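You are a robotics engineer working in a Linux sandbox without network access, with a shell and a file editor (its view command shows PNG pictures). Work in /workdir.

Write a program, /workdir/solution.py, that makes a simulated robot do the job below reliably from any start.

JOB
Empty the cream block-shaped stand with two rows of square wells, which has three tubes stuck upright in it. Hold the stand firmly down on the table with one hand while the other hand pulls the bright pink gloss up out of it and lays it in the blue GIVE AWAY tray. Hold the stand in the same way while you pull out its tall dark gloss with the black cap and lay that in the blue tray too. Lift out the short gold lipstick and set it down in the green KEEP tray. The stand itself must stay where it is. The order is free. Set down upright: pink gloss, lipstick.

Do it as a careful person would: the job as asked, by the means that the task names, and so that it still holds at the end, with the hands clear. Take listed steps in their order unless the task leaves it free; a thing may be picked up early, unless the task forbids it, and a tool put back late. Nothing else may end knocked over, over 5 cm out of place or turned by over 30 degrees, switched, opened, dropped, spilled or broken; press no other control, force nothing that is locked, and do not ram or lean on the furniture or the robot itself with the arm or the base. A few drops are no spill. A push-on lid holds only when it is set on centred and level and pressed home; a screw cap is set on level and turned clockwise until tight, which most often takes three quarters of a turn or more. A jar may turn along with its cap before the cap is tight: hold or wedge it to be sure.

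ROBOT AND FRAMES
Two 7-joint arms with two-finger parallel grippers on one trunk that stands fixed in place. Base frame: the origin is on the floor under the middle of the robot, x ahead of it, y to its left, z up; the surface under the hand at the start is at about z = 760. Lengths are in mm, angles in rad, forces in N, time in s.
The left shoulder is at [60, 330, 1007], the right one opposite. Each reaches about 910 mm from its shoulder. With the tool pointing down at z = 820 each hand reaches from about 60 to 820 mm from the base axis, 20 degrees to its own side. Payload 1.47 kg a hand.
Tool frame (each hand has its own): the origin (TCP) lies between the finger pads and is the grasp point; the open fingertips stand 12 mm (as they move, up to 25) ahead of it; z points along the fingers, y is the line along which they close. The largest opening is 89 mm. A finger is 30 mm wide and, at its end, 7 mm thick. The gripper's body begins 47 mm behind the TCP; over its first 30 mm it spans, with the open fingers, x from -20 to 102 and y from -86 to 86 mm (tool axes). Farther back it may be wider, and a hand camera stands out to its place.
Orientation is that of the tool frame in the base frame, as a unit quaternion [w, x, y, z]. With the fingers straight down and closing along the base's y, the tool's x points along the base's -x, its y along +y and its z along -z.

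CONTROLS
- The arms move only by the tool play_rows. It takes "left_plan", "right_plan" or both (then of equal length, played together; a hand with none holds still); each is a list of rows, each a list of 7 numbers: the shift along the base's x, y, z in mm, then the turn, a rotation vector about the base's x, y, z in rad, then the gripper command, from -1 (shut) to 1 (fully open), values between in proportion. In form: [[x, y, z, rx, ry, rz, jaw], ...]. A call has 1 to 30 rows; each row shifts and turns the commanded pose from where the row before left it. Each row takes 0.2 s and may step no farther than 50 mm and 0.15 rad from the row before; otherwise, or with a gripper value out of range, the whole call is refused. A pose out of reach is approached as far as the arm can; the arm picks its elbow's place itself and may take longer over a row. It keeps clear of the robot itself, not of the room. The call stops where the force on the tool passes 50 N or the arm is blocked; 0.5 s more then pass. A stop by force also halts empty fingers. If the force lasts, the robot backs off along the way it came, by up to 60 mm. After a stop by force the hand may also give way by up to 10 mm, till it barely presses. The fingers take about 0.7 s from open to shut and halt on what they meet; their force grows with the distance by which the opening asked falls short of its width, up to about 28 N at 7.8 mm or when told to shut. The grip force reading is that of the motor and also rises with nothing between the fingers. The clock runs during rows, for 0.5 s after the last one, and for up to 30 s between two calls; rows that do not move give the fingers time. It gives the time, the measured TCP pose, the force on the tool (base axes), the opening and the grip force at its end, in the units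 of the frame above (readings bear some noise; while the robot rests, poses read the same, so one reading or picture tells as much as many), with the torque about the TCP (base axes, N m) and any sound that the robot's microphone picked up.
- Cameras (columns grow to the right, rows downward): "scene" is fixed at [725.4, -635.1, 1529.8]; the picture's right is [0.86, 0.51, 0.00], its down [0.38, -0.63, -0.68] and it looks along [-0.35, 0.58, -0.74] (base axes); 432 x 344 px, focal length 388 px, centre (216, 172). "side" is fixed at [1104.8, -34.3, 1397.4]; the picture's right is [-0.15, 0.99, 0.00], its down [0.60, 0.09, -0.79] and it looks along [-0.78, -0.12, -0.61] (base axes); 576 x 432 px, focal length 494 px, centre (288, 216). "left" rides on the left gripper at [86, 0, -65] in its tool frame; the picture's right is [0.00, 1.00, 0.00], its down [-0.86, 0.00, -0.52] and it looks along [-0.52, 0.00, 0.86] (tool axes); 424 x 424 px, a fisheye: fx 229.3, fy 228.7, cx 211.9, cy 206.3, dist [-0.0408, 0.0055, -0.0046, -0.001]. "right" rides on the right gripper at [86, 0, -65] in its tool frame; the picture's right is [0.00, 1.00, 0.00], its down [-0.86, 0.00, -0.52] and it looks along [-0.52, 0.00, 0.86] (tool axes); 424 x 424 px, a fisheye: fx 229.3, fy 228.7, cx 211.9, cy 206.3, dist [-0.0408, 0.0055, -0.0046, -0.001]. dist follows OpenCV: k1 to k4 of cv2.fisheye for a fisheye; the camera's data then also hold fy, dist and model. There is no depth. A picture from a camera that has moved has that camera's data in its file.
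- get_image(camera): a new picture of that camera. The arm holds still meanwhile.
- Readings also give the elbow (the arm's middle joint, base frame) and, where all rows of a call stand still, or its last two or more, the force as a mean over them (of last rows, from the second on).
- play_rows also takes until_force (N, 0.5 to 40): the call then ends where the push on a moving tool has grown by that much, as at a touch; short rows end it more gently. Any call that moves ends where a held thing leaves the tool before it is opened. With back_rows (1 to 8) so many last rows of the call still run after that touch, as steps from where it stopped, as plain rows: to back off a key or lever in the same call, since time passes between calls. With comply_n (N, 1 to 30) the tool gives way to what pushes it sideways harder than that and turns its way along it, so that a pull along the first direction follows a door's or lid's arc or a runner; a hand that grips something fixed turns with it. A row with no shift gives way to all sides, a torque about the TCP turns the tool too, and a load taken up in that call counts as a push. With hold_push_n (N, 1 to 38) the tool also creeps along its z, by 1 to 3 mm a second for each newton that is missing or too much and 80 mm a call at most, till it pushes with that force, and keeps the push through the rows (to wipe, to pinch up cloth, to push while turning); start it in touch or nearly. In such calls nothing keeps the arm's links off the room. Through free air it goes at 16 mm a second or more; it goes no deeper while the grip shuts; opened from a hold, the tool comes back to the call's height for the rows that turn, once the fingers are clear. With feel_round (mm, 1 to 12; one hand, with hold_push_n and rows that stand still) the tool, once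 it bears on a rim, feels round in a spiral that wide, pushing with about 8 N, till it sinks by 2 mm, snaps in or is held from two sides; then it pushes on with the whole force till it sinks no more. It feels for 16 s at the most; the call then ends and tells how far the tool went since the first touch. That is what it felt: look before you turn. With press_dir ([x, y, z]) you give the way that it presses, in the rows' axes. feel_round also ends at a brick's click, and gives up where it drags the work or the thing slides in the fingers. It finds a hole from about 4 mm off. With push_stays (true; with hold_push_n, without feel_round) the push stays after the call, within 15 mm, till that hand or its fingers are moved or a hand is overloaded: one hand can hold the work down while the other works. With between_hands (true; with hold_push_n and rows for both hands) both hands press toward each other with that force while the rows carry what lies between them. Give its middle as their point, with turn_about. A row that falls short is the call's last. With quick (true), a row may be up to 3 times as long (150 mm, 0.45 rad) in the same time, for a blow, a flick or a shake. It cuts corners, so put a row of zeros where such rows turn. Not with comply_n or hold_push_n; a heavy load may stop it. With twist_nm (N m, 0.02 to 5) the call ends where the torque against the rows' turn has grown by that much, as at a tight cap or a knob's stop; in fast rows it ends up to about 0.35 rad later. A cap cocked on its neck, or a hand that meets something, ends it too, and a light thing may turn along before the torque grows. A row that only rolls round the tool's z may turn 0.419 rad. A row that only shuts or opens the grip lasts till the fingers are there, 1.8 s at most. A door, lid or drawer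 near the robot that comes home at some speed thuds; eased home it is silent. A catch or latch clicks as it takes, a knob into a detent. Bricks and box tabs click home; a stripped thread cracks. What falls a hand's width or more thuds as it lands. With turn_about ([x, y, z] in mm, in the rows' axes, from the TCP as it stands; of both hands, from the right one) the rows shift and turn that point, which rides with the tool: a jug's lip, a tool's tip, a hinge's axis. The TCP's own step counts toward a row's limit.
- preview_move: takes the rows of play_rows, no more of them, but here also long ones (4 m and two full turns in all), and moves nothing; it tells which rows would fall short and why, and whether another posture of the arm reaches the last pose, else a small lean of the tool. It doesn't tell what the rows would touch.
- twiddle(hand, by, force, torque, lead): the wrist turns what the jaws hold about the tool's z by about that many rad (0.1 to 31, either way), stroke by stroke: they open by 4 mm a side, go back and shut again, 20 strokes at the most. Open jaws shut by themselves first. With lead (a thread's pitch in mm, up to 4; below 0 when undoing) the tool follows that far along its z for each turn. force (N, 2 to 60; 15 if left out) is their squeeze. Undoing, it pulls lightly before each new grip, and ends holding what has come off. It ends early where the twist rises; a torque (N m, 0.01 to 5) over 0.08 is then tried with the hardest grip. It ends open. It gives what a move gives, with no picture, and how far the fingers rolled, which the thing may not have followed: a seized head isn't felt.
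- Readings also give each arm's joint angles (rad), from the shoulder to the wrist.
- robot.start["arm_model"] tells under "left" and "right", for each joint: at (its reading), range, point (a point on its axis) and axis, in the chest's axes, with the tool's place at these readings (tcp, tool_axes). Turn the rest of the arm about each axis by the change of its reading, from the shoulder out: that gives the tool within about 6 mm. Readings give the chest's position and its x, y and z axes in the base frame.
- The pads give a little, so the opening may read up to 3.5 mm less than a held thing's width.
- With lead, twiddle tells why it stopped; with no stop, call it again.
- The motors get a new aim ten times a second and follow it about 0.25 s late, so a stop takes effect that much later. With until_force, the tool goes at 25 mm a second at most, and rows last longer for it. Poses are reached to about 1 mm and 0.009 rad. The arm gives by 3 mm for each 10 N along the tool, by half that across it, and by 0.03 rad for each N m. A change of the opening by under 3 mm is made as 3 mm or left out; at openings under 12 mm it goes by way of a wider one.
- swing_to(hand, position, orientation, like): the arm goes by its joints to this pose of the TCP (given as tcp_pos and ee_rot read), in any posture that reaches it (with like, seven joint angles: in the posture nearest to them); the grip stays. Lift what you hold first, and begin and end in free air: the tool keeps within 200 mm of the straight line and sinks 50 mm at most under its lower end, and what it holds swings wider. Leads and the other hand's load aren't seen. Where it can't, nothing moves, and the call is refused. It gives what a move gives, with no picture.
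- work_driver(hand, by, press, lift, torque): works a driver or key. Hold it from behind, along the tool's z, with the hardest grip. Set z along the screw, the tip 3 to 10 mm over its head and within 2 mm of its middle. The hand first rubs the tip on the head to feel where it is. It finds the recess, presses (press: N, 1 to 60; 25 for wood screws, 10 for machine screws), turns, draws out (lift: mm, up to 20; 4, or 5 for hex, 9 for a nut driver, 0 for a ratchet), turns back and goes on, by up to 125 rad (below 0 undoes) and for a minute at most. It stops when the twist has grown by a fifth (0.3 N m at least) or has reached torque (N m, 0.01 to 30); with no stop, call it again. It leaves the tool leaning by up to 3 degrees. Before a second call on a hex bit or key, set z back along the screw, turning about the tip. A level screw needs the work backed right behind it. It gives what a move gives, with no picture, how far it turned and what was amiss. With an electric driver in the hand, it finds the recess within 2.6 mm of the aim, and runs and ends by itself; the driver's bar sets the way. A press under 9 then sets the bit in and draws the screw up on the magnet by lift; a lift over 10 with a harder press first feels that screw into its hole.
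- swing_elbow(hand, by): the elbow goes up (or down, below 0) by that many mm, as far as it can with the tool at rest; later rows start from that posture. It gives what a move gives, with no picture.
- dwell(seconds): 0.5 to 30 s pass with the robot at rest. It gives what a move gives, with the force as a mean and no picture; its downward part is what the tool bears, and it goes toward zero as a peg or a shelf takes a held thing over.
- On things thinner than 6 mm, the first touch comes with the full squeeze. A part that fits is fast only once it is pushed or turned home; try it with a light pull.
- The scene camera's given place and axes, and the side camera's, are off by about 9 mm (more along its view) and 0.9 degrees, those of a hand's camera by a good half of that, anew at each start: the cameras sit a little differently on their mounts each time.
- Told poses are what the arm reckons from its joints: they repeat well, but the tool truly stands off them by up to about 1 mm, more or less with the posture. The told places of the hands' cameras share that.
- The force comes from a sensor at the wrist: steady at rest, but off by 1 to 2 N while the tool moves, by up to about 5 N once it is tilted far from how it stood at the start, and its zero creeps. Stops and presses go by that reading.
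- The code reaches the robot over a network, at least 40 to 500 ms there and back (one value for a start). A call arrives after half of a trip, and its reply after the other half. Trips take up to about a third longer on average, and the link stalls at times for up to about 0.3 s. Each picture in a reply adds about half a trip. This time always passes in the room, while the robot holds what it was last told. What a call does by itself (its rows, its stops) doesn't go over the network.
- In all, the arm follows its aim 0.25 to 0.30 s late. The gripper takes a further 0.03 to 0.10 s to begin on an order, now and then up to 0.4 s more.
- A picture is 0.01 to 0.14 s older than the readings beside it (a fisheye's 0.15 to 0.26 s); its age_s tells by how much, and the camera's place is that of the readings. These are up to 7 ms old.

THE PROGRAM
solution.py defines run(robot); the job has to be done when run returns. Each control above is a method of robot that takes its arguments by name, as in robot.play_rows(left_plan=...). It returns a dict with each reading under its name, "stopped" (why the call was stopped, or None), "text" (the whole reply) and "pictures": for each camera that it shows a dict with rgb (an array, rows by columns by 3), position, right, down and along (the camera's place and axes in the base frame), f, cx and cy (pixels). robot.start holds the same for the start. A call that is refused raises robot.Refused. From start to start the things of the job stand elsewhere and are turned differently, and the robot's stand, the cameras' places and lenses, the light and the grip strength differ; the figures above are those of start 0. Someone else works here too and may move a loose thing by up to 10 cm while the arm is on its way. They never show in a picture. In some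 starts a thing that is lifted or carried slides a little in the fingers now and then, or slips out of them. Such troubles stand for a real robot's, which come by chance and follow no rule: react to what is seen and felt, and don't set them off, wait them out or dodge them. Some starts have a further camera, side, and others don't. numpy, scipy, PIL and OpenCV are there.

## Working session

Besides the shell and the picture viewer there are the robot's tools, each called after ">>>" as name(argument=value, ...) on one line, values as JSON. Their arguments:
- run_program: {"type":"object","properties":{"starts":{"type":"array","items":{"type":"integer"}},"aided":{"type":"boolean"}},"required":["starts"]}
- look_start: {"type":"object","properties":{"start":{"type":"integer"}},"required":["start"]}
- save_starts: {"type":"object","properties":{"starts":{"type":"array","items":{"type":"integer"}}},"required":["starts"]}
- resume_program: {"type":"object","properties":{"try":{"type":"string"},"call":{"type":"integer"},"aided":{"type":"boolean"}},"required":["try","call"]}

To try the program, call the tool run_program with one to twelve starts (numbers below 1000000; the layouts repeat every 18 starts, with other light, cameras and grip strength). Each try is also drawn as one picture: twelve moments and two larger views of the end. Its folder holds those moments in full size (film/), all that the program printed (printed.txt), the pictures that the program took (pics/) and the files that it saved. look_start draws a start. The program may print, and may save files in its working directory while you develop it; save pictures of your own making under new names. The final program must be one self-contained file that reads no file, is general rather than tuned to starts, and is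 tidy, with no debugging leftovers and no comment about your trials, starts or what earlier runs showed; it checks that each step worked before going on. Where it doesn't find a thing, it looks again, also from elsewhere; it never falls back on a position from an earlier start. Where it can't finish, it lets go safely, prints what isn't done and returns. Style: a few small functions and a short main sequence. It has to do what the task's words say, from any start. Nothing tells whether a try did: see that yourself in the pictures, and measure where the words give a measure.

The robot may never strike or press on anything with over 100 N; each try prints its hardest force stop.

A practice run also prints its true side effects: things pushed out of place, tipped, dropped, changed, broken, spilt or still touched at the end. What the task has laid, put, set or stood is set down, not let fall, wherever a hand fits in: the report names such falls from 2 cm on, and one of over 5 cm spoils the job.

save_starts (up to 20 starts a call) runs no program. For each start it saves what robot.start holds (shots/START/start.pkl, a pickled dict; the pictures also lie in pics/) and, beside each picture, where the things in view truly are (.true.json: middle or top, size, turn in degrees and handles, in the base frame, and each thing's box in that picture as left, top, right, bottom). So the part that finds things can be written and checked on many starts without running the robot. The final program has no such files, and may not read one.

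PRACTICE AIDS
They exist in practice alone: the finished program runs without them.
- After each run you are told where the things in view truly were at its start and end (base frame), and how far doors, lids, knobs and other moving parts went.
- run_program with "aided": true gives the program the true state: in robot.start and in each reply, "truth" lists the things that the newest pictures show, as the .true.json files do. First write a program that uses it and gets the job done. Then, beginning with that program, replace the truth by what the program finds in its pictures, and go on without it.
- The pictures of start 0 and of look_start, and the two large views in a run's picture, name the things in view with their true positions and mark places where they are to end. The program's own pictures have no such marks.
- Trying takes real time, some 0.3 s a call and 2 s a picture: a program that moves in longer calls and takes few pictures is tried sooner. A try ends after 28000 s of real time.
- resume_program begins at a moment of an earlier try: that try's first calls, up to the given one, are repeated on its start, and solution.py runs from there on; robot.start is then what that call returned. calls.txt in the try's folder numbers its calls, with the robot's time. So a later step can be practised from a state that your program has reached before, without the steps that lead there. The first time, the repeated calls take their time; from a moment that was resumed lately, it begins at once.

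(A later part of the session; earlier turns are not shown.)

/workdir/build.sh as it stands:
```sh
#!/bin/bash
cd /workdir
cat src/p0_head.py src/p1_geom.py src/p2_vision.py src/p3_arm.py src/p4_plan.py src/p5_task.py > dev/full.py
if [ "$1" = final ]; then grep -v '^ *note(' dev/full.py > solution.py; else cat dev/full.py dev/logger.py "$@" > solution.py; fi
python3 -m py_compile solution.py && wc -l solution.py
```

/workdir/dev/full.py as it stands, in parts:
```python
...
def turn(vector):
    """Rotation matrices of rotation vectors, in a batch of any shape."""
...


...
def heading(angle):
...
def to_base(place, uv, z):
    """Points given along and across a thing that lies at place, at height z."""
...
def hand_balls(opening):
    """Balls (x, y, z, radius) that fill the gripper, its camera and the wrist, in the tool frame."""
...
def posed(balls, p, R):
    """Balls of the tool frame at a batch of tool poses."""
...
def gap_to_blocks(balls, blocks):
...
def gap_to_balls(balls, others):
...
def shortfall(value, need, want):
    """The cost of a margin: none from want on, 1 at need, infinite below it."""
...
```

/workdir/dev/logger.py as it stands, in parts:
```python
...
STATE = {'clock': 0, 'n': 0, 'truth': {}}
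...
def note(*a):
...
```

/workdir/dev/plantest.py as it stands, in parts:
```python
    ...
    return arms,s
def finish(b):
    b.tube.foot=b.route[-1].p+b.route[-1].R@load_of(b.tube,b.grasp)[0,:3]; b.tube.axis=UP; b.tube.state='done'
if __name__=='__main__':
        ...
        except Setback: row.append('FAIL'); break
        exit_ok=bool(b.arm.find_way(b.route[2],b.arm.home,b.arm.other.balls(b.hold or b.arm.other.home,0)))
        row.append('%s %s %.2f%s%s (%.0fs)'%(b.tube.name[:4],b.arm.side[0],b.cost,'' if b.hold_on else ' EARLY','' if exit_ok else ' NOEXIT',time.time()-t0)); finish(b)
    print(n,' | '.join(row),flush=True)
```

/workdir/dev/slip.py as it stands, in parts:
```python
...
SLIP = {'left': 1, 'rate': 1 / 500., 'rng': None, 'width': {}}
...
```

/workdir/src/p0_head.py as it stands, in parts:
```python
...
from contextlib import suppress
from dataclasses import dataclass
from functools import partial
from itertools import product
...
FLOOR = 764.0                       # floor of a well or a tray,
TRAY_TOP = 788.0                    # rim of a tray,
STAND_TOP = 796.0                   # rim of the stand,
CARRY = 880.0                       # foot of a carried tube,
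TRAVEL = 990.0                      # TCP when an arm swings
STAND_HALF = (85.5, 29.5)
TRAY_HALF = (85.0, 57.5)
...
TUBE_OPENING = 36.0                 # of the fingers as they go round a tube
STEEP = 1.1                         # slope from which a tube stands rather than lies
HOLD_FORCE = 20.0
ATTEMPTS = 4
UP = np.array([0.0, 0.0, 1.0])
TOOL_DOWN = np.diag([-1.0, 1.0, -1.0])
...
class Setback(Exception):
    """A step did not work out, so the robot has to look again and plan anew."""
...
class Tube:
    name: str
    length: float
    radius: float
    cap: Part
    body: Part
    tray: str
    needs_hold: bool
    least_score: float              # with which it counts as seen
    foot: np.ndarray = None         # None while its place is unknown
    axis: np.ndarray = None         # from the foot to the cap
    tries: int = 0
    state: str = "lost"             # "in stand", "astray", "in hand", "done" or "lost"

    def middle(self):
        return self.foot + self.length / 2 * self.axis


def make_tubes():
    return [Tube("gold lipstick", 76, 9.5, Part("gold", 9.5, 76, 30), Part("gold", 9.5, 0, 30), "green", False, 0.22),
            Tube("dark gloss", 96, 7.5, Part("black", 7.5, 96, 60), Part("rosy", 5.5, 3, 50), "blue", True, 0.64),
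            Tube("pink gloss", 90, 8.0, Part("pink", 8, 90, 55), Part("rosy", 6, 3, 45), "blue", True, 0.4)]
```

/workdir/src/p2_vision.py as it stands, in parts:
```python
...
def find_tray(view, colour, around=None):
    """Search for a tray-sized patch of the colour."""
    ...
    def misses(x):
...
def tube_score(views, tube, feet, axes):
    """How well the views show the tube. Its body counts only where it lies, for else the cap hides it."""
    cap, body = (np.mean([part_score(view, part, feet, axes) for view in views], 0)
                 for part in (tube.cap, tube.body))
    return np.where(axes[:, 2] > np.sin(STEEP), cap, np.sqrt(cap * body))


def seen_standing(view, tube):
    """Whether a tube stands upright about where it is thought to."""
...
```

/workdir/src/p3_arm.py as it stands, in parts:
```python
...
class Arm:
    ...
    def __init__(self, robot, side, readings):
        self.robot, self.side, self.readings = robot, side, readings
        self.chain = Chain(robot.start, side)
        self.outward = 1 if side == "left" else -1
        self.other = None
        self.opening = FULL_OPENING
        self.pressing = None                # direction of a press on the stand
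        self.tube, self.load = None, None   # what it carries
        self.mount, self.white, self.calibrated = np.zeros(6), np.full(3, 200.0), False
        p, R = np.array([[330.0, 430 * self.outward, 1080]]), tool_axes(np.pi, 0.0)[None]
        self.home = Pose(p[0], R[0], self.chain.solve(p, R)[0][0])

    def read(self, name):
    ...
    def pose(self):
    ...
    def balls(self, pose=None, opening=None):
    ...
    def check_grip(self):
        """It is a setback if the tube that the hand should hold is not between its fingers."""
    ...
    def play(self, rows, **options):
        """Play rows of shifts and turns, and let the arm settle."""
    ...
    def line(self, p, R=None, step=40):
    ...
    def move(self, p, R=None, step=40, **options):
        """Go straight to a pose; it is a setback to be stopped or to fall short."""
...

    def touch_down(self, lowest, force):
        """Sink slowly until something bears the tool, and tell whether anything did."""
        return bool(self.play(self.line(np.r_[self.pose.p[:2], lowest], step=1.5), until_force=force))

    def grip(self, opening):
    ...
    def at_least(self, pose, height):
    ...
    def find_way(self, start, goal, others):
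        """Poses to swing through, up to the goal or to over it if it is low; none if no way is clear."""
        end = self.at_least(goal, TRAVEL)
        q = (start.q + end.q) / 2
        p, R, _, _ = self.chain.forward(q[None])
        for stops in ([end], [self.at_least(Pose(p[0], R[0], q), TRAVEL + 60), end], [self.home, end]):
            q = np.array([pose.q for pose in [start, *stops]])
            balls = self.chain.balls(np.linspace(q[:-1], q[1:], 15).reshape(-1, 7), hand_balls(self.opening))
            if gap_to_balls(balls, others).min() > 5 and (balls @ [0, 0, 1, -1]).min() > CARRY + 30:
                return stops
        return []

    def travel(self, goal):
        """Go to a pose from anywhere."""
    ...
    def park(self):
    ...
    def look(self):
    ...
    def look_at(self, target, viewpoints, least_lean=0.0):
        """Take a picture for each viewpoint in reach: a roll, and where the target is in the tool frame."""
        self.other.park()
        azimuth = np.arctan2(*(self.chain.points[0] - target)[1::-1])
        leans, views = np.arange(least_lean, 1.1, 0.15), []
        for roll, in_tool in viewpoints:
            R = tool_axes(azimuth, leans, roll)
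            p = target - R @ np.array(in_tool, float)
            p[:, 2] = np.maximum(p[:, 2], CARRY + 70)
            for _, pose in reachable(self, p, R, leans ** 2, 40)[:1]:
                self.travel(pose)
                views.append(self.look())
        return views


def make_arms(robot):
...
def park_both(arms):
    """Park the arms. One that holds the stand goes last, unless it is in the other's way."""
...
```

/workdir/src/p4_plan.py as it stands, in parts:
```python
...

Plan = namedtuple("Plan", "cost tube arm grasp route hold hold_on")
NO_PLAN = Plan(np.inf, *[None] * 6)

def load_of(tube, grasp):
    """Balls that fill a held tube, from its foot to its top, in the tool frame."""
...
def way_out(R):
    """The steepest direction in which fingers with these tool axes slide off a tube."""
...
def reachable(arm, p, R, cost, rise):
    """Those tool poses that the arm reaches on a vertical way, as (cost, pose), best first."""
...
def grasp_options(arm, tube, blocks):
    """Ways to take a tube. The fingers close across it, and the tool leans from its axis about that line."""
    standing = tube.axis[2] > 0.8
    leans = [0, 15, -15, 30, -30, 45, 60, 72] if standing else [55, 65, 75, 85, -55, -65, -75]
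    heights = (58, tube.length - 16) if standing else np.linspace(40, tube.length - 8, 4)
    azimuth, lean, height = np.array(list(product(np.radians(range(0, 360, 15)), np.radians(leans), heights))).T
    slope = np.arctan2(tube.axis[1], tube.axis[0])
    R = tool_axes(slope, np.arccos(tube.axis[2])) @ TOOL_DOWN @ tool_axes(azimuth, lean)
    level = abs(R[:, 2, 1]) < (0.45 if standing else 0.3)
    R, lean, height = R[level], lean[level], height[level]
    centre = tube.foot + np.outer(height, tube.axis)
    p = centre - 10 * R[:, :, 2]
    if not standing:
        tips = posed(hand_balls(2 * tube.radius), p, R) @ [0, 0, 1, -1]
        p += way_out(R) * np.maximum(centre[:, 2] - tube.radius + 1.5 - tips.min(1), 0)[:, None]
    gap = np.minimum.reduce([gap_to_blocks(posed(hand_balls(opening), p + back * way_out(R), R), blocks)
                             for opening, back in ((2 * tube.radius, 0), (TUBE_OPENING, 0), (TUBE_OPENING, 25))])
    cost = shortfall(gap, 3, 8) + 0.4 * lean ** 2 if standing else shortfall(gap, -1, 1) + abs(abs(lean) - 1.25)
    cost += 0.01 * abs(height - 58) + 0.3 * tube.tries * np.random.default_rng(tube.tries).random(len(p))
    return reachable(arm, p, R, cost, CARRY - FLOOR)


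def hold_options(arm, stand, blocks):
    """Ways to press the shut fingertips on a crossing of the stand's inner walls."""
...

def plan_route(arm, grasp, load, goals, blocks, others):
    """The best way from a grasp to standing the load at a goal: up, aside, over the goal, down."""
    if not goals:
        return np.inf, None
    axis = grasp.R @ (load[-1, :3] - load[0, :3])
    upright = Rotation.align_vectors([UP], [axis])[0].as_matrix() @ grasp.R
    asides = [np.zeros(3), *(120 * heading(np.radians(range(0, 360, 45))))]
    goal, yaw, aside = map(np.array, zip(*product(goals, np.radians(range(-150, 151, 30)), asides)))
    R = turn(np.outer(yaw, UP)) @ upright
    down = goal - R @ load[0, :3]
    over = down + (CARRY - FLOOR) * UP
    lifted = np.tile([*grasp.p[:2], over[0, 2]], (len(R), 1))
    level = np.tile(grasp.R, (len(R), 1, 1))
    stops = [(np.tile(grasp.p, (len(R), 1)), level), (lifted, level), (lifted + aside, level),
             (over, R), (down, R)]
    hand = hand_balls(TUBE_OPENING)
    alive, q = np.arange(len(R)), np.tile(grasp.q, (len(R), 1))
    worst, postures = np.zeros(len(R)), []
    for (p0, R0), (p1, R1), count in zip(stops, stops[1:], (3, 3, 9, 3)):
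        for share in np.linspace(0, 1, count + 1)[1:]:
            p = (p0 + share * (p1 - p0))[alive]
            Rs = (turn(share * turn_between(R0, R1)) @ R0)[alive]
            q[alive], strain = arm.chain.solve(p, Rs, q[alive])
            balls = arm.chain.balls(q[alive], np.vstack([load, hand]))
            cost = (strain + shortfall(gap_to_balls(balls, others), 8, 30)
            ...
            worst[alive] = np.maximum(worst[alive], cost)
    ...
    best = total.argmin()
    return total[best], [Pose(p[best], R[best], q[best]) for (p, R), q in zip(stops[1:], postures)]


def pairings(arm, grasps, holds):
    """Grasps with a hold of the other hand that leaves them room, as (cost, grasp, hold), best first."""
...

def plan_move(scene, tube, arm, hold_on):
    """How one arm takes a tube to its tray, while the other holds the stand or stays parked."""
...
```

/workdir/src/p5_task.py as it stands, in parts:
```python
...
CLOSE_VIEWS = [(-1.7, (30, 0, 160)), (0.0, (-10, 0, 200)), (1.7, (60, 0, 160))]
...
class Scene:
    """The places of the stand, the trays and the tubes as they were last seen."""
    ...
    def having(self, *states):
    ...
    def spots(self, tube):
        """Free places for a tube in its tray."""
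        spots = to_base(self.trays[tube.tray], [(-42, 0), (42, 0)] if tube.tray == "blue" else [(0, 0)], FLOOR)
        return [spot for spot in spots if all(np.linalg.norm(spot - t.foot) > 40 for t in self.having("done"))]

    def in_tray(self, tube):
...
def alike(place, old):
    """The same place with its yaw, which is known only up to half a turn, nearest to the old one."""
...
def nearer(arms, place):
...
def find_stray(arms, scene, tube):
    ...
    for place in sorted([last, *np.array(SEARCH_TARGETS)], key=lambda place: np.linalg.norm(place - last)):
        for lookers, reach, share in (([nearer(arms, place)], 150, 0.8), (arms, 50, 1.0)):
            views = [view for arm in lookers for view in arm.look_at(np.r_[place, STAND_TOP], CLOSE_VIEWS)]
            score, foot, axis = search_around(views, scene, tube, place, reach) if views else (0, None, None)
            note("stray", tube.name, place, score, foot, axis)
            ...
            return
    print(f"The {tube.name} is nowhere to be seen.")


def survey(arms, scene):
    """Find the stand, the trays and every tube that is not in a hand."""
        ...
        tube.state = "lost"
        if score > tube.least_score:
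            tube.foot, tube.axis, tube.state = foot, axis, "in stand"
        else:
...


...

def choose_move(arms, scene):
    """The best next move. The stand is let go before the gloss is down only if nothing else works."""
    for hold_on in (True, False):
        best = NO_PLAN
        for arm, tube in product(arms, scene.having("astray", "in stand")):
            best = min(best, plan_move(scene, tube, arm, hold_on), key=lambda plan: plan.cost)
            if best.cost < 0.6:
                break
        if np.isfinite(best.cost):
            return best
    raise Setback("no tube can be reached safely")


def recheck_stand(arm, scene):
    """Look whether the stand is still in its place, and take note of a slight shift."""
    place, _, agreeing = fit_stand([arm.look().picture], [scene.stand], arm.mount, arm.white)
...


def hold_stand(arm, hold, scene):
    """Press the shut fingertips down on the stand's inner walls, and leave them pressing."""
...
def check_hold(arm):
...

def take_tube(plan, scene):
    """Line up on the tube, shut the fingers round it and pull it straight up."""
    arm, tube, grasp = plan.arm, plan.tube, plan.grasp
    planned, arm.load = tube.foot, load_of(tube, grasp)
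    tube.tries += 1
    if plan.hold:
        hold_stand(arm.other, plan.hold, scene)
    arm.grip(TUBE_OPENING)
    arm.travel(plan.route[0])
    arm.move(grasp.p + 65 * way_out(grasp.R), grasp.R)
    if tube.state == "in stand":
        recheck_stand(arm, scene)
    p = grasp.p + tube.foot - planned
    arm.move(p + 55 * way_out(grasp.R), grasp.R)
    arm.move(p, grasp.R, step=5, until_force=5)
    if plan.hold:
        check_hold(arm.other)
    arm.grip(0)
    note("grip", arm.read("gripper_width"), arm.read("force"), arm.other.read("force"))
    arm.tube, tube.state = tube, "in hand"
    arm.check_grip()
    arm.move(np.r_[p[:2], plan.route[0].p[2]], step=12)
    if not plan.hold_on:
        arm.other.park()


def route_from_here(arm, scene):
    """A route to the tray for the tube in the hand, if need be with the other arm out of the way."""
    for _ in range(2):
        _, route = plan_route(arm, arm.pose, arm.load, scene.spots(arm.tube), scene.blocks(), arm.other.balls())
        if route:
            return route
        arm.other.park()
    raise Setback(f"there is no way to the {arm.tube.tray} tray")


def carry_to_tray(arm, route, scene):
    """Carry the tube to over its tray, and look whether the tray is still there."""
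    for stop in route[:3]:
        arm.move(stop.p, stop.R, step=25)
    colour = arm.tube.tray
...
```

```bash
cd /workdir; python3 - <<'E'
p='src/p0_head.py'; s=open(p).read()
s=s.replace('"green", False, 0.22)','"green", False, 0.3)').replace('True, 0.64)','True, 0.6)').replace('True, 0.4)','True, 0.42)')
s=s.replace("from dataclasses import dataclass\n","from dataclasses import dataclass, field\n")
s=s.replace('''    tries: int = 0
''','''    tries: int = 0
    misses: list = field(default_factory=list)      # where the fingers shut on nothing
''')
s=s.replace("ATTEMPTS = 4","ATTEMPTS = 8")
s=s.replace("STAND_HALF = (85.5","LIFT = CARRY - FLOOR\nSTAND_HALF = (85.5")
open(p,'w').write(s)

p='src/p2_vision.py'; s=open(p).read()
s=s.replace('''    return np.where(axes[:, 2] > np.sin(STEEP), cap, np.sqrt(cap * body))
''','''    missed = [np.linalg.norm(feet + tube.length / 2 * axes - miss, axis=1) < 6 for miss in tube.misses]
    return np.where(axes[:, 2] > np.sin(STEEP), cap, np.sqrt(cap * body)) * 0.8 ** sum(missed)
''')
open(p,'w').write(s)

p='src/p3_arm.py'; s=open(p).read()
s=s.replace('''    def touch_down(''','''    def feel_to(self, p):
        """Go gently to a place. After a touch close to it the hand only backs off a little."""
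        touched = self.play(self.line(p, step=5), until_force=5)
        if np.linalg.norm(self.pose.p - p) > 5:
            raise Setback(f"the {self.side} hand met something on its way")
        if touched:
            self.move(self.pose.p + 1.5 * UP)

    def touch_down(''')
s=s.replace('''            if gap_to_balls(balls, others).min() > 5 and (balls @ [0, 0, 1, -1]).min() > CARRY + 30:
''','''            margins = np.c_[gap_to_balls(balls, others) - 5, (balls @ [0, 0, 1, -1]).min(1) - CARRY - 30]
            if np.all(margins > np.minimum(margins[0] - 2, 0)):
''')
s=s.replace('''        azimuth = np.arctan2(*(self.chain.points[0] - target)[1::-1])
''','''        azimuth = np.arctan2(*(self.chain.points[0] - target)[1::-1]) + self.swerve
''')
s=s.replace('''        p, R = np.array([[330.0''','''        self.swerve = 0.0                   # turns its viewpoints round their target
        p, R = np.array([[330.0''')
open(p,'w').write(s)

p='src/p4_plan.py'; s=open(p).read()
s=s.replace('"cost tube arm grasp route hold hold_on")\nNO_PLAN = Plan(np.inf, *[None] * 6)','"cost tube arm grasp route hold")\nNO_PLAN = Plan(np.inf, *[None] * 5)')
s=s.replace("standing = tube.axis[2] > 0.8\n","standing = tube.axis[2] > np.sin(STEEP)\n")
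s=s.replace("else [55, 65, 75, 85, -55, -65, -75]","else [-45, 45, 55, 65, 75, 85]")
s=s.replace("tube.radius + 1.5 - tips","tube.radius + 2.5 - tips")
s=s.replace("return reachable(arm, p, R, cost, CARRY - FLOOR)","return reachable(arm, p, R, cost, LIFT)")
a=s.index('def plan_route('); b=s.index('    hand = hand_balls(TUBE_OPENING)\n    alive')
s=s[:a]+'''def standing_poses(load, goals, R):
    """Tool poses that stand the load on a goal: positions, axes, and turns about the vertical from axes R."""
    upright = Rotation.align_vectors([UP], [R @ (load[-1, :3] - load[0, :3])])[0].as_matrix() @ R
    goal, yaw = map(np.array, zip(*product(goals, np.radians(range(-150, 181, 30)))))
    R = turn(np.outer(yaw, UP)) @ upright
    return goal - R @ load[0, :3], R, yaw


def set_down_options(arm, load, goals, blocks):
    p, R, _ = standing_poses(load, goals, TOOL_DOWN)
    return reachable(arm, p, R, shortfall(gap_to_blocks(posed(hand_balls(TUBE_OPENING), p, R), blocks), 6, 14), LIFT)


def plan_route(arm, grasp, load, goals, blocks, others):
    """The best low route from a grasp to standing the load on a goal: aside, over the goal, down."""
    asides = np.array([np.zeros(3), *(120 * heading(np.radians(range(0, 360, 45))))])
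    down, R, yaw = (np.repeat(values, len(asides), 0) for values in standing_poses(load, goals, grasp.R))
    aside = np.resize(asides, down.shape)
    start, level = np.tile(grasp.p, (len(R), 1)), np.tile(grasp.R, (len(R), 1, 1))
    stops = [(start, level), (start + LIFT * UP, level), (start + LIFT * UP + aside, level),
             (down + LIFT * UP, R), (down, R)]
'''+s[b:]
s=s.replace("for (p, R), q in zip(stops[1:], postures)]","for (p, R), q in zip(stops[2:], postures[1:])]")
a=s.index('def plan_move(')
s=s[:a]+'''def plan_move(scene, tube, arm, low_route):
    """How one arm takes a tube to its tray, while the other holds the stand or stays parked.

    Without a low route the arm swings to the tray, once the other one has made way.
    """
    other, blocks, goals = arm.other, scene.blocks(but=tube), scene.spots(tube)
    grasps = grasp_options(arm, tube, blocks)[:80]
    if tube.needs_hold and tube.state == "in stand":
        holds = hold_options(other, scene.stand, scene.blocks(stand=False))[:400]
        pairs = pairings(arm, grasps, holds) if holds else []
    else:
        pairs = [(cost, grasp, None) for cost, grasp in grasps]
    best = NO_PLAN
    for cost, grasp, hold in pairs[:60]:
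        if cost + 0.2 >= best.cost:
            break
        holding, load = other.balls(hold or other.home, 0), load_of(tube, grasp)
        if not (arm.find_way(arm.home, grasp, holding + [0, 0, 0, 10])
                and other.find_way(other.home, hold or other.home, arm.balls(arm.home))):
            continue
        if low_route:
            extra, route = plan_route(arm, grasp, load, goals, blocks, holding)
        else:
            extra, route = min([cost for cost, _ in set_down_options(arm, load, goals, blocks)], default=np.inf), None
        if cost + extra < best.cost:
            best = Plan(cost + extra, tube, arm, grasp, route, hold)
    return best


'''
open(p,'w').write(s)

p='src/p5_task.py'; s=open(p).read()
s=s.replace('''        for lookers, reach, share in (([nearer(arms, place)], 150, 0.8), (arms, 50, 1.0)):
            views = [view for arm in lookers for view in arm.look_at(np.r_[place, STAND_TOP], CLOSE_VIEWS)]
''','''        for reach, share in ((150, 0.8), (50, 1.0)):
            views = [view for arm in arms for view in arm.look_at(np.r_[place, STAND_TOP], CLOSE_VIEWS)]
''')
s=s.replace('''    print(f"The {tube.name} is nowhere to be seen.")
''','')
s=s.replace("        if score > tube.least_score:\n            tube.foot, tube.axis, tube.state = foot, axis, \"in stand\"","        if score > tube.least_score * (1.0 if tube.tries else 0.7):\n            tube.foot, tube.axis, tube.state = foot, axis, \"in stand\"")
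s=s.replace('''        """Free places for a tube in its tray."""
        spots = to_base(self.trays[tube.tray], [(-42, 0), (42, 0)] if tube.tray == "blue" else [(0, 0)], FLOOR)
        return [spot for spot in spots if all(np.linalg.norm(spot - t.foot) > 40 for t in self.having("done"))]
''','''        """The places for a tube in its tray that are clear of the other tubes, or else the clearest one."""
        spots = to_base(self.trays[tube.tray], [(-42, 0), (42, 0)] if tube.tray == "blue" else [(0, 0)], FLOOR)
        gaps = gap_to_blocks(np.c_[spots[:, :2], [(TRAY_TOP + 40, 0)] * len(spots)][:, None], self.blocks(but=tube))
        return spots[gaps >= min(gaps.max(), 35)]
''') if False else s
a=s.index('def choose_move('); b=s.index('def recheck_stand(')
s=s[:a]+'''def choose_move(arms, scene):
    """The best next move. The stand is let go before the gloss is down only if nothing else works."""
    for low_route in (True, False):
        best = NO_PLAN
        for arm, tube in product(arms, scene.having("astray", "in stand")):
            if low_route == (tube.axis[2] > np.sin(STEEP) and tube.tries < 3) or not low_route:
                best = min(best, plan_move(scene, tube, arm, low_route), key=lambda plan: plan.cost)
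            if best.cost < 0.6:
                break
        if np.isfinite(best.cost):
            return best
    raise Setback("no tube can be reached safely")


'''.replace("if low_route == (tube.axis[2] > np.sin(STEEP) and tube.tries < 3) or not low_route:","if not low_route or (tube.axis[2] > np.sin(STEEP) and tube.tries < 3):")+s[b:]
a=s.index('def take_tube(')
s=s[:a]+'''def take_tube(plan, scene):
    """Line up on the tube, shut the fingers round it and pull it straight up."""
    arm, tube, grasp = plan.arm, plan.tube, plan.grasp
    planned, arm.load = tube.foot, load_of(tube, grasp)
    tube.tries += 1
    if plan.hold:
        hold_stand(arm.other, plan.hold, scene)
    arm.grip(TUBE_OPENING)
    arm.travel(grasp._replace(p=grasp.p + LIFT * UP))
    arm.move(grasp.p + 65 * way_out(grasp.R), grasp.R)
    if tube.state == "in stand":
        recheck_stand(arm, scene)
    p = grasp.p + tube.foot - planned
    arm.move(p + 55 * way_out(grasp.R), grasp.R)
    arm.feel_to(p)
    if plan.hold:
        check_hold(arm.other)
    arm.grip(0)
    note("grip", arm.read("gripper_width"), arm.read("force"), arm.other.read("force"))
    if arm.read("gripper_width") < tube.radius:
        tube.misses.append(tube.middle())
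    arm.tube, tube.state = tube, "in hand"
    arm.check_grip()
    arm.move(p + LIFT * UP, step=12)


def carry_to_tray(arm, route, scene):
    """Bring the tube to over its tray, by the route if there is one, and give the pose to set it down in."""
    if route:
        for stop in route[:-1]:
            arm.move(stop.p, stop.R, step=25)
        return route[-1]
    arm.other.park()
    for _, down in set_down_options(arm, arm.load, scene.spots(arm.tube), scene.blocks()):
        if arm.find_way(arm.at_least(arm.pose, TRAVEL), down, arm.other.balls()):
            arm.travel(down._replace(p=down.p + LIFT * UP))
            return down
    raise Setback(f"there is no way to the {arm.tube.tray} tray")


def recheck_tray(arm, scene):
    """Look whether the tray under the hand is still in its place. The hand may hide much of it."""
    colour = arm.tube.tray
    score, place = find_tray(arm.look(), colour, scene.trays[colour])
    shift = abs(alike(place, scene.trays[colour]) - scene.trays[colour])
    note("tray look", colour, score, shift)
    if score > 0.25 and np.any(shift > ([18, 18, 0.25] if score > 0.5 else [35, 35, 0.4])):
        raise Setback(f"the {colour} tray has been moved")


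def set_down(arm, down):
    """Lower the tube until it stands, let go, and look whether it stays standing."""
    tube = arm.tube
    arm.move(down.p + 30 * UP, down.R, step=5, until_force=4)
    touched = arm.touch_down(down.p[2] - 10, 3)
    note("set down", touched, arm.pose.p - down.p, arm.other.read("force"))
    if not touched:
        raise Setback(f"the {tube.name} did not meet the floor of the tray")
    tube.foot = np.r_[(arm.pose.p + arm.pose.R @ arm.load[0, :3])[:2], FLOOR]
    arm.tube, tube.axis, tube.state = None, UP, "lost"
    arm.grip(TUBE_OPENING)
    arm.move(down.p + 75 * UP, step=15)
    if not seen_standing(arm.look(), tube):
        raise Setback(f"the {tube.name} is not seen standing in the tray")
    tube.state = "done"


def deliver(arm, route, scene):
    down = carry_to_tray(arm, route, scene)
    recheck_tray(arm, scene)
    set_down(arm, down)
    park_both((arm, arm.other))


def move_tubes(arms, scene):
    for arm in arms:
        if arm.tube:
            deliver(arm, None, scene)
    while scene.having("in stand", "astray"):
        plan = choose_move(arms, scene)
        note("plan", plan.tube.name, plan.arm.side, plan.cost, bool(plan.route))
        take_tube(plan, scene)
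        deliver(plan.arm, plan.route, scene)


def let_go(arms, scene):
    """Set down what a hand still holds, and take both hands away."""
    for arm in arms:
        with suppress(Setback, arm.robot.Refused):
            if arm.tube:
                set_down(arm, carry_to_tray(arm, None, scene))
        with suppress(Setback, arm.robot.Refused):
            park_both(arms)


def run(robot):
    arms, scene = make_arms(robot), Scene()
    for attempt in range(1, ATTEMPTS + 1):
        try:
            survey(arms, scene)
            if not scene.having("in stand", "astray", "in hand"):
                break
            move_tubes(arms, scene)
        except (Setback, robot.Refused) as setback:
            print(f"Setback: {setback}. Looking again.")
            for arm in arms:
                arm.swerve = 0.35 * np.sin(2 * attempt)
    let_go(arms, scene)
    for tube in scene.tubes:
        print(f"Done: the {tube.name} stands in the {tube.tray} tray." if tube.state == "done" else
              f"Not done: the {tube.name} is {tube.state}.")
'''
open(p,'w').write(s)
p='dev/plantest.py'; s=open(p).read()
s=s.replace("b.tube.foot=b.route[-1].p+b.route[-1].R@load_of(b.tube,b.grasp)[0,:3]; b.tube.axis","d=b.route[-1] if b.route else set_down_options(b.arm,load_of(b.tube,b.grasp),s.spots(b.tube),s.blocks(but=b.tube))[0][1]; b.tube.foot=d.p+d.R@load_of(b.tube,b.grasp)[0,:3]; b.tube.axis").replace("def finish(b)","def finish(b,s)").replace("finish(b)","finish(b,s)")
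s=s.replace("exit_ok=bool(b.arm.find_way(b.route[2]","exit_ok=not b.route or bool(b.arm.find_way(b.route[1]").replace("if b.hold_on","if b.route")
open(p,'w').write(s)
E
./build.sh; grep -n "def spots" -A6 src/p5_task.py; python3 dev/notes.py 'runs/011*' 'set down' | cut -c1-150 | head -14
export OMP_NUM_THREADS=1; python3 dev/plantest.py 0 1 2 3 4 5 6 7 8 > /tmp/g.txt 2>&1 & python3 dev/plantest.py 9 10 11 12 13 14 15 16 17 > /tmp/d.txt 2>&1; wait; cat /tmp/g.txt /tmp/d.txt
```

```text
1124 solution.py
36:    def spots(self, tube):
37-        """Free places for a tube in its tray."""
38-        spots = to_base(self.trays[tube.tray], [(-42, 0), (42, 0)] if tube.tray == "blue" else [(0, 0)], FLOOR)
39-        return [spot for spot in spots if all(np.linalg.norm(spot - t.foot) > 40 for t in self.having("done"))]
40-
41-    def in_tray(self, tube):
42-        return within(self.trays[tube.tray], np.subtract(TRAY_HALF, 5), tube.foot)
0 gold r 0.06 (0s) | dark r 0.51 (3s) | pink r 0.11 (3s)
1 gold r 0.05 (0s) | dark r 0.36 (3s) | pink r 0.13 (3s)
2 gold r 0.07 (1s) | dark r 0.38 (2s) | pink r 0.11 (3s)
3 gold r 0.00 (0s) | dark r 0.45 (2s) | pink r 0.12 (3s)
4 gold r 0.32 (0s) | pink r 0.19 (5s) | dark r 2.09 (13s)
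5 dark r 1.12 (19s) | gold r 0.13 (0s) | pink r 1.63 (12s)
6 pink r 0.35 (4s) | gold l 0.59 (3s) | dark r 0.41 (4s)
7 pink r 1.60 NOEXIT (19s) | dark r 2.00 (4s) | gold r 0.13 (0s)
8 gold r 0.00 (0s) | dark r 0.19 (3s) | pink r 1.00 (13s)
9 gold r 0.05 (0s) | dark r 0.26 (2s) | pink r 0.78 (12s)
10 gold r 0.00 (0s) | dark r 0.36 (2s) | pink r 0.96 (13s)
11 gold r 0.51 (0s) | dark r 0.80 (26s) | pink r 2.02 (10s)
12 gold r 0.05 (0s) | dark r 0.52 (3s) | pink r 0.39 (3s)
13 gold r 0.04 (0s) | dark r 0.41 (3s) | pink r 0.11 (3s)
14 gold r 0.23 (0s) | pink r 0.66 (27s) | dark l 0.14 EARLY (15s)
15 gold r 0.05 (0s) | dark r 0.19 (3s) | pink r 0.19 (4s)
16 pink r 0.40 (3s) | gold l 0.36 (2s) | dark r 0.55 (3s)
17 gold r 0.00 (0s) | dark r 0.47 (2s) | pink r 0.13 (3s)
```

```bash
cd /workdir; python3 - <<'E'
p='src/p5_task.py'; s=open(p).read()
s=s.replace('''    """The best next move. The stand is let go before the gloss is down only if nothing else works."""
    for low_route in (True, False):
        best = NO_PLAN
        for arm, tube in product(arms, scene.having("astray", "in stand")):''','''    """The best next move, fallen tubes first. A hold ends before the gloss is down only if it has to."""
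    for state, low_route in product(("astray", "in stand"), (True, False)):
        best = NO_PLAN
        for arm, tube in product(arms, scene.having(state)):''')
open(p,'w').write(s)
E
cat > dev/s2.py <<'E'
SLIP['left'] = 2; SLIP['rate'] = 1 / 450.; STATE['tilts'] = 0
SHOW = ('plan',)
_note = note
def note(*a):
    if a[0] == 'stray' or (a[0] == 'well' and STATE['n'] > 50 and a[2] > 0.3):
        k = a[1].split()[0]; T = STATE['truth']; foot, axis = a[-2:]
        if foot is not None and k + 'cap' in T:
            print('[%d] %s %s %.2f tilt %.0f/%.0f err %.0f' % (STATE['n'], a[0], k, a[-3], np.degrees(np.arccos(axis[2])), T[k + 'cap'][2], np.linalg.norm(foot + {'gold': 53, 'dark': 51, 'pink': 48}[k] * axis - T[k + 'cap'][0])))
    _note(*a)
E
./build.sh dev/slip.py dev/s2.py
```

```text
1162 solution.py
```

>>> run_program(starts=[34,35,36,37,38,39], aided=true)

```text
start 34: the program ran to its end; ended at 683 s after 342 calls; force stops 0; side effects: none; picture: runs/015_start34/film.png
truly, at the start (base frame, mm): lipstick stand middle [484.0, 149.0, 778.0], turned -129.0 degrees; fuchsia lip gloss middle [451.0, 86.0, 794.0], turned -84.0 degrees; give away tray top [422.0, -136.0, 764.0], turned 107.0 degrees; berry lip gloss middle [539.0, 195.0, 796.0], turned -159.0 degrees; keep tray top [665.0, -70.0, 764.0], turned -90.0 degrees; berry lip gloss wand middle [539.0, 195.0, 815.0], turned -159.0 degrees; scarlet lipstick cap middle [517.0, 212.0, 817.0], turned -149.0 degrees; fuchsia lip gloss wand middle [451.0, 86.0, 812.0], turned -84.0 degrees; give away tray middle [422.0, -136.0, 774.0], turned 107.0 degrees
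truly, at the end (base frame, mm): lipstick stand middle [485.0, 148.0, 778.0], turned -129.0 degrees; fuchsia lip gloss middle [432.0, -173.0, 794.0], turned -85.0 degrees; give away tray top [422.0, -136.0, 764.0], turned 107.0 degrees; berry lip gloss middle [405.0, -95.0, 796.0], turned -159.0 degrees; scarlet lipstick middle [664.0, -67.0, 779.0], turned -150.0 degrees; keep tray top [665.0, -70.0, 764.0], turned -90.0 degrees; fuchsia lip gloss wand middle [432.0, -173.0, 812.0], turned -85.0 degrees; berry lip gloss wand middle [405.0, -95.0, 815.0], turned -159.0 degrees; give away tray middle [422.0, -136.0, 774.0], turned 107.0 degrees
[43 77s] plan pink gloss right 0.41 True
   INJECTED SLIP 62 right [449.7, 82.8, 901.4] 0.0
Setback: the pink gloss is not between the fingers. Looking again.
[107] well gold 0.69 tilt 0/0 err 1
[107] well dark 0.90 tilt 0/0 err 1
[107] well pink 0.70 tilt 0/0 err 1
[108 212s] plan pink gloss right 0.53 True
[140 286s] plan gold lipstick left 0.38 True
   CALL 152 play_rows None ['heard: thud']
   INJECTED SLIP 153 left [594.7, 63.8, 947.5] 0.0
Setback: the gold lipstick is not between the fingers. Looking again.
[221] stray gold 0.56 tilt 0/0 err 1
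[249] stray gold 0.57 tilt 0/0 err 1
[249] well dark 0.79 tilt 0/0 err 1
[251 492s] plan gold lipstick right 0.04 True
[270 533s] plan dark gloss right 0.56 True
Done: the gold lipstick stands in the green tray.
Done: the dark gloss stands in the blue tray.
Done: the pink gloss stands in the blue tray.
cpu 101

start 35: the program ran to its end; ended at 767 s after 388 calls; force stops 0; side effects: lipstick scarlet/cap was dropped, not set down; picture: runs/015_start35/film.png
truly, at the start (base frame, mm): lipstick stand middle [400.0, 22.0, 778.0], turned -125.0 degrees; fuchsia lip gloss middle [371.0, -43.0, 794.0], turned -80.0 degrees; give away tray top [386.0, -296.0, 764.0], turned -116.0 degrees; berry lip gloss middle [452.0, 71.0, 796.0], turned -155.0 degrees; scarlet lipstick middle [429.0, 87.0, 779.0], turned -145.0 degrees; keep tray top [615.0, -120.0, 764.0], turned -90.0 degrees; berry lip gloss wand middle [452.0, 71.0, 815.0], turned -155.0 degrees; scarlet lipstick cap middle [429.0, 87.0, 817.0], turned -145.0 degrees; fuchsia lip gloss wand middle [371.0, -43.0, 812.0], turned -80.0 degrees; give away tray middle [386.0, -296.0, 774.0], turned -116.0 degrees; peach mini lip gloss middle [690.0, 63.0, 767.0], turned -39.0 degrees; peach mini lip gloss wand middle [700.0, 75.0, 767.0], turned -39.0 degrees; pink mini lip gloss middle [701.0, 53.0, 766.0], turned -39.0 degrees; pink mini lip gloss wand middle [709.0, 63.0, 766.0], turned -39.0 degrees; dusty rose lip gloss middle [719.0, 53.0, 767.0], turned -40.0 degrees; plum lip gloss middle [727.0, 38.0, 767.0], turned -40.0 degrees
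truly, at the end (base frame, mm): lipstick stand middle [402.0, 22.0, 778.0], turned -125.0 degrees; fuchsia lip gloss middle [365.0, -331.0, 794.0], turned -50.0 degrees; give away tray top [386.0, -296.0, 764.0], turned -116.0 degrees; berry lip gloss middle [404.0, -258.0, 796.0], turned -93.0 degrees; scarlet lipstick middle [614.0, -119.0, 779.0], turned -146.0 degrees; keep tray top [615.0, -120.0, 764.0], turned -90.0 degrees; fuchsia lip gloss wand middle [365.0, -331.0, 812.0], turned -50.0 degrees; berry lip gloss wand middle [404.0, -258.0, 815.0], turned -93.0 degrees; give away tray middle [386.0, -296.0, 774.0], turned -116.0 degrees
[43 80s] plan gold lipstick right 0.0 True
   CALL 55 play_rows None ['heard: thud']
   INJECTED SLIP 56 right [581.3, -85.3, 947.4] 0.0
Setback: the gold lipstick is not between the fingers. Looking again.
[124] stray gold 0.69 tilt 0/0 err 0
[152] stray gold 0.66 tilt 0/0 err 0
[152] well dark 0.88 tilt 0/0 err 2
[152] well pink 0.74 tilt 0/0 err 2
[154 281s] plan gold lipstick right 0.01 True
[174 326s] plan dark gloss right 0.47 True
   CALL 193 play_rows None ['heard: thud']
   INJECTED SLIP 194 right [405.8, -252.1, 948.4] 0.0
Setback: the dark gloss is not between the fingers. Looking again.
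[239] well dark 0.52 tilt 15/90 err 200
[265] stray dark 0.69 tilt 90/90 err 1
[293] stray dark 0.71 tilt 90/90 err 1
[293] well pink 0.76 tilt 0/0 err 2
[295 565s] plan dark gloss right 0.42 False
[316 612s] plan pink gloss right 0.13 True
Done: the gold lipstick stands in the green tray.
Done: the dark gloss stands in the blue tray.
Done: the pink gloss stands in the blue tray.
cpu 95

start 36: the program ran to its end; ended at 519 s after 277 calls; force stops 0; side effects: none; picture: runs/015_start36/film.png
truly, at the start (base frame, mm): lipstick stand middle [388.0, -16.0, 778.0], turned -73.0 degrees; fuchsia lip gloss middle [422.0, -79.0, 794.0], turned -28.0 degrees; give away tray top [443.0, -289.0, 764.0], turned -36.0 degrees; berry lip gloss middle [381.0, 55.0, 796.0], turned -103.0 degrees; scarlet lipstick middle [354.0, 47.0, 779.0], turned -93.0 degrees; keep tray top [665.0, -120.0, 764.0], turned -90.0 degrees; fuchsia lip gloss wand middle [422.0, -79.0, 812.0], turned -28.0 degrees; give away tray middle [443.0, -289.0, 774.0], turned -36.0 degrees; berry lip gloss wand middle [381.0, 55.0, 815.0], turned -103.0 degrees; scarlet lipstick cap middle [354.0, 47.0, 817.0], turned -93.0 degrees; nude lip gloss middle [679.0, -265.0, 767.0], turned -174.0 degrees; nude lip gloss wand middle [681.0, -284.0, 767.0], turned -174.0 degrees; keep tray middle [665.0, -120.0, 774.0], turned -90.0 degrees
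truly, at the end (base frame, mm): lipstick stand middle [388.0, -16.0, 778.0], turned -73.0 degrees; fuchsia lip gloss middle [408.0, -264.0, 794.0], turned -27.0 degrees; give away tray top [443.0, -289.0, 764.0], turned -36.0 degrees; berry lip gloss middle [475.0, -313.0, 796.0], turned -103.0 degrees; scarlet lipstick middle [666.0, -114.0, 779.0], turned -93.0 degrees; keep tray top [665.0, -120.0, 764.0], turned -90.0 degrees; berry lip gloss wand middle [475.0, -313.0, 815.0], turned -103.0 degrees; fuchsia lip gloss wand middle [408.0, -264.0, 812.0], turned -27.0 degrees; give away tray middle [443.0, -289.0, 774.0], turned -36.0 degrees
[43 73s] plan gold lipstick right 0.06 True
   INJECTED SLIP 54 right [354.6, 46.9, 925.4] 0.0
Setback: the gold lipstick is not between the fingers. Looking again.
[96] well gold 0.48 tilt 0/0 err 1
[96] well dark 0.76 tilt 0/0 err 1
[96] well pink 0.85 tilt 0/0 err 1
[97 163s] plan gold lipstick right 0.1 True
   INJECTED SLIP 108 right [354.1, 47.5, 914.0] 0.0
Setback: the gold lipstick is not between the fingers. Looking again.
[150] well gold 0.45 tilt 0/0 err 2
[150] well dark 0.75 tilt 0/0 err 1
[150] well pink 0.86 tilt 0/0 err 1
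[151 261s] plan gold lipstick right 0.19 True
[173 305s] plan dark gloss right 0.52 True
[205 376s] plan pink gloss right 0.11 True
Done: the gold lipstick stands in the green tray.
Done: the dark gloss stands in the blue tray.
Done: the pink gloss stands in the blue tray.
cpu 79

start 37: the program ran to its end; ended at 919 s after 501 calls; force stops 0; side effects: none; picture: runs/015_start37/film.png
truly, at the start (base frame, mm): lipstick stand middle [436.0, -15.0, 778.0], turned -103.0 degrees; fuchsia lip gloss middle [434.0, -86.0, 794.0], turned -58.0 degrees; give away tray top [447.0, -281.0, 764.0], turned -132.0 degrees; berry lip gloss middle [465.0, 50.0, 796.0], turned -133.0 degrees; keep tray top [665.0, -70.0, 764.0], turned -90.0 degrees; berry lip gloss wand middle [465.0, 50.0, 815.0], turned -133.0 degrees; scarlet lipstick cap middle [438.0, 56.0, 817.0], turned -123.0 degrees; fuchsia lip gloss wand middle [434.0, -86.0, 812.0], turned -58.0 degrees; give away tray middle [447.0, -281.0, 774.0], turned -132.0 degrees; nude lip gloss middle [679.0, -215.0, 767.0], turned -174.0 degrees; nude lip gloss wand middle [681.0, -234.0, 767.0], turned -174.0 degrees
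truly, at the end (base frame, mm): lipstick stand middle [436.0, -17.0, 778.0], turned -103.0 degrees; fuchsia lip gloss middle [421.0, -310.0, 794.0], turned -58.0 degrees; give away tray top [447.0, -281.0, 764.0], turned -132.0 degrees; berry lip gloss middle [477.0, -246.0, 796.0], turned -142.0 degrees; scarlet lipstick middle [665.0, -67.0, 779.0], turned -123.0 degrees; keep tray top [665.0, -70.0, 764.0], turned -90.0 degrees; fuchsia lip gloss wand middle [421.0, -310.0, 812.0], turned -58.0 degrees; berry lip gloss wand middle [477.0, -246.0, 815.0], turned -142.0 degrees; give away tray middle [447.0, -281.0, 774.0], turned -132.0 degrees
[43 74s] plan gold lipstick right 0.05 True
[65 117s] plan dark gloss right 0.36 True
   INJECTED SLIP 83 right [468.3, 49.8, 924.4] 0.0
Setback: the dark gloss is not between the fingers. Looking again.
[128] well dark 0.90 tilt 0/0 err 1
[128] well pink 0.80 tilt 0/0 err 1
[129 236s] plan dark gloss right 0.42 True
   CALL 147 play_rows None ['heard: thud']
   INJECTED SLIP 148 right [535.2, -18.3, 947.1] 0.0
Setback: the dark gloss is not between the fingers. Looking again.
[193] well dark 0.53 tilt 15/90 err 114
[219] stray dark 0.74 tilt 90/90 err 1
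[247] stray dark 0.75 tilt 90/90 err 1
[247] well pink 0.83 tilt 0/0 err 1
[249 449s] plan dark gloss right 0.17 False
   REFUSED swing_to it found no way there; nothing moved
Setback: it found no way there; nothing moved. Looking again.
[300] well pink 0.80 tilt 0/0 err 1
Setback: the dark gloss is not seen standing in the tray. Looking again.
[353] well dark 0.53 tilt 19/90 err 240
[379] stray dark 0.94 tilt 90/90 err 2
[407] stray dark 0.94 tilt 90/90 err 1
[407] well pink 0.79 tilt 0/0 err 1
[409 735s] plan dark gloss right 0.19 False
[429 779s] plan pink gloss right 0.12 True
Done: the gold lipstick stands in the green tray.
Done: the dark gloss stands in the blue tray.
Done: the pink gloss stands in the blue tray.
cpu 145

start 38: the program ran to its end; ended at 566 s after 287 calls; force stops 0; side effects: none; picture: runs/015_start38/film.png
truly, at the start (base frame, mm): lipstick stand middle [565.0, -148.0, 778.0], turned -119.0 degrees; fuchsia lip gloss middle [543.0, -216.0, 794.0], turned -74.0 degrees; give away tray top [471.0, -380.0, 764.0], turned -79.0 degrees; berry lip gloss middle [611.0, -94.0, 796.0], turned -149.0 degrees; scarlet lipstick middle [587.0, -80.0, 779.0], turned -139.0 degrees; keep tray top [715.0, -70.0, 764.0], turned -90.0 degrees; fuchsia lip gloss wand middle [543.0, -216.0, 812.0], turned -74.0 degrees; give away tray middle [471.0, -380.0, 774.0], turned -79.0 degrees; berry lip gloss wand middle [611.0, -94.0, 815.0], turned -149.0 degrees; scarlet lipstick cap middle [587.0, -80.0, 817.0], turned -139.0 degrees
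truly, at the end (base frame, mm): lipstick stand middle [564.0, -148.0, 778.0], turned -119.0 degrees; fuchsia lip gloss middle [478.0, -418.0, 794.0], turned -75.0 degrees; give away tray top [471.0, -380.0, 764.0], turned -79.0 degrees; berry lip gloss middle [460.0, -335.0, 796.0], turned 179.0 degrees; scarlet lipstick middle [718.0, -66.0, 779.0], turned -138.0 degrees; keep tray top [715.0, -70.0, 764.0], turned -90.0 degrees; fuchsia lip gloss wand middle [478.0, -418.0, 812.0], turned -75.0 degrees; berry lip gloss wand middle [460.0, -335.0, 815.0], turned 179.0 degrees; give away tray middle [471.0, -380.0, 774.0], turned -79.0 degrees
[43 77s] plan gold lipstick right 0.07 True
   CALL 53 play_rows None ['heard: thud']
   INJECTED SLIP 54 right [584.0, -79.7, 947.9] 0.0
Setback: the gold lipstick is not between the fingers. Looking again.
[96] well gold 0.52 tilt 0/0 err 2
[96] well dark 0.92 tilt 0/0 err 0
[96] well pink 0.74 tilt 0/0 err 1
[97 172s] plan gold lipstick right 0.26 True
[119 216s] plan dark gloss right 0.38 True
   CALL 136 play_rows None ['heard: thud']
   INJECTED SLIP 137 right [613.0, -94.8, 947.6] 0.0
Setback: the dark gloss is not between the fingers. Looking again.
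[182] well dark 0.87 tilt 0/0 err 2
[182] well pink 0.82 tilt 0/0 err 1
[183 347s] plan dark gloss right 0.41 True
[215 417s] plan pink gloss right 0.11 True
Done: the gold lipstick stands in the green tray.
Done: the dark gloss stands in the blue tray.
Done: the pink gloss stands in the blue tray.
cpu 84

start 39: the program ran to its end; ended at 579 s after 287 calls; force stops 0; side effects: none; picture: runs/015_start39/film.png
truly, at the start (base frame, mm): lipstick stand middle [454.0, -116.0, 778.0], turned -14.0 degrees; fuchsia lip gloss middle [525.0, -120.0, 794.0], turned 31.0 degrees; give away tray top [460.0, -289.0, 764.0], turned -164.0 degrees; berry lip gloss middle [390.0, -85.0, 796.0], turned -44.0 degrees; scarlet lipstick middle [383.0, -112.0, 779.0], turned -34.0 degrees; keep tray top [615.0, -70.0, 764.0], turned -90.0 degrees; give away tray middle [460.0, -289.0, 774.0], turned -164.0 degrees; berry lip gloss wand middle [390.0, -85.0, 815.0], turned -44.0 degrees; fuchsia lip gloss wand middle [525.0, -120.0, 812.0], turned 31.0 degrees; scarlet lipstick cap middle [383.0, -112.0, 817.0], turned -34.0 degrees; keep tray middle [615.0, -70.0, 774.0], turned -90.0 degrees; peach mini lip gloss middle [690.0, 113.0, 767.0], turned -39.0 degrees; pink mini lip gloss middle [701.0, 104.0, 766.0], turned -39.0 degrees; nude lip gloss wand middle [631.0, -234.0, 767.0], turned -174.0 degrees; peach mini lip gloss wand middle [700.0, 125.0, 767.0], turned -39.0 degrees; glass of water middle [600.0, -600.0, 806.0], turned -90.0 degrees
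truly, at the end (base frame, mm): lipstick stand middle [453.0, -119.0, 778.0], turned -14.0 degrees; fuchsia lip gloss middle [421.0, -298.0, 794.0], turned 30.0 degrees; give away tray top [460.0, -289.0, 764.0], turned -164.0 degrees; berry lip gloss middle [503.0, -276.0, 796.0], turned -75.0 degrees; scarlet lipstick middle [614.0, -69.0, 779.0], turned -34.0 degrees; keep tray top [615.0, -70.0, 764.0], turned -90.0 degrees; fuchsia lip gloss wand middle [421.0, -298.0, 812.0], turned 30.0 degrees; berry lip gloss wand middle [503.0, -276.0, 815.0], turned -75.0 degrees; give away tray middle [460.0, -289.0, 774.0], turned -164.0 degrees; glass of water middle [600.0, -600.0, 806.0], turned -90.0 degrees
[43 80s] plan gold lipstick right 0.0 True
   INJECTED SLIP 54 right [382.0, -112.1, 948.6] 0.0
Setback: the gold lipstick is not between the fingers. Looking again.
[96] well gold 0.46 tilt 0/0 err 2
[96] well dark 0.76 tilt 0/0 err 1
[96] well pink 0.88 tilt 0/0 err 1
[97 180s] plan gold lipstick right 0.09 True
[119 227s] plan dark gloss right 0.45 True
   INJECTED SLIP 137 right [386.9, -85.4, 936.3] 0.0
Setback: the dark gloss is not between the fingers. Looking again.
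[182] well dark 0.73 tilt 0/0 err 2
[182] well pink 0.90 tilt 0/0 err 1
[183 358s] plan dark gloss right 0.55 True
[215 429s] plan pink gloss right 0.12 True
Done: the gold lipstick stands in the green tray.
Done: the dark gloss stands in the blue tray.
Done: the pink gloss stands in the blue tray.
cpu 85
```

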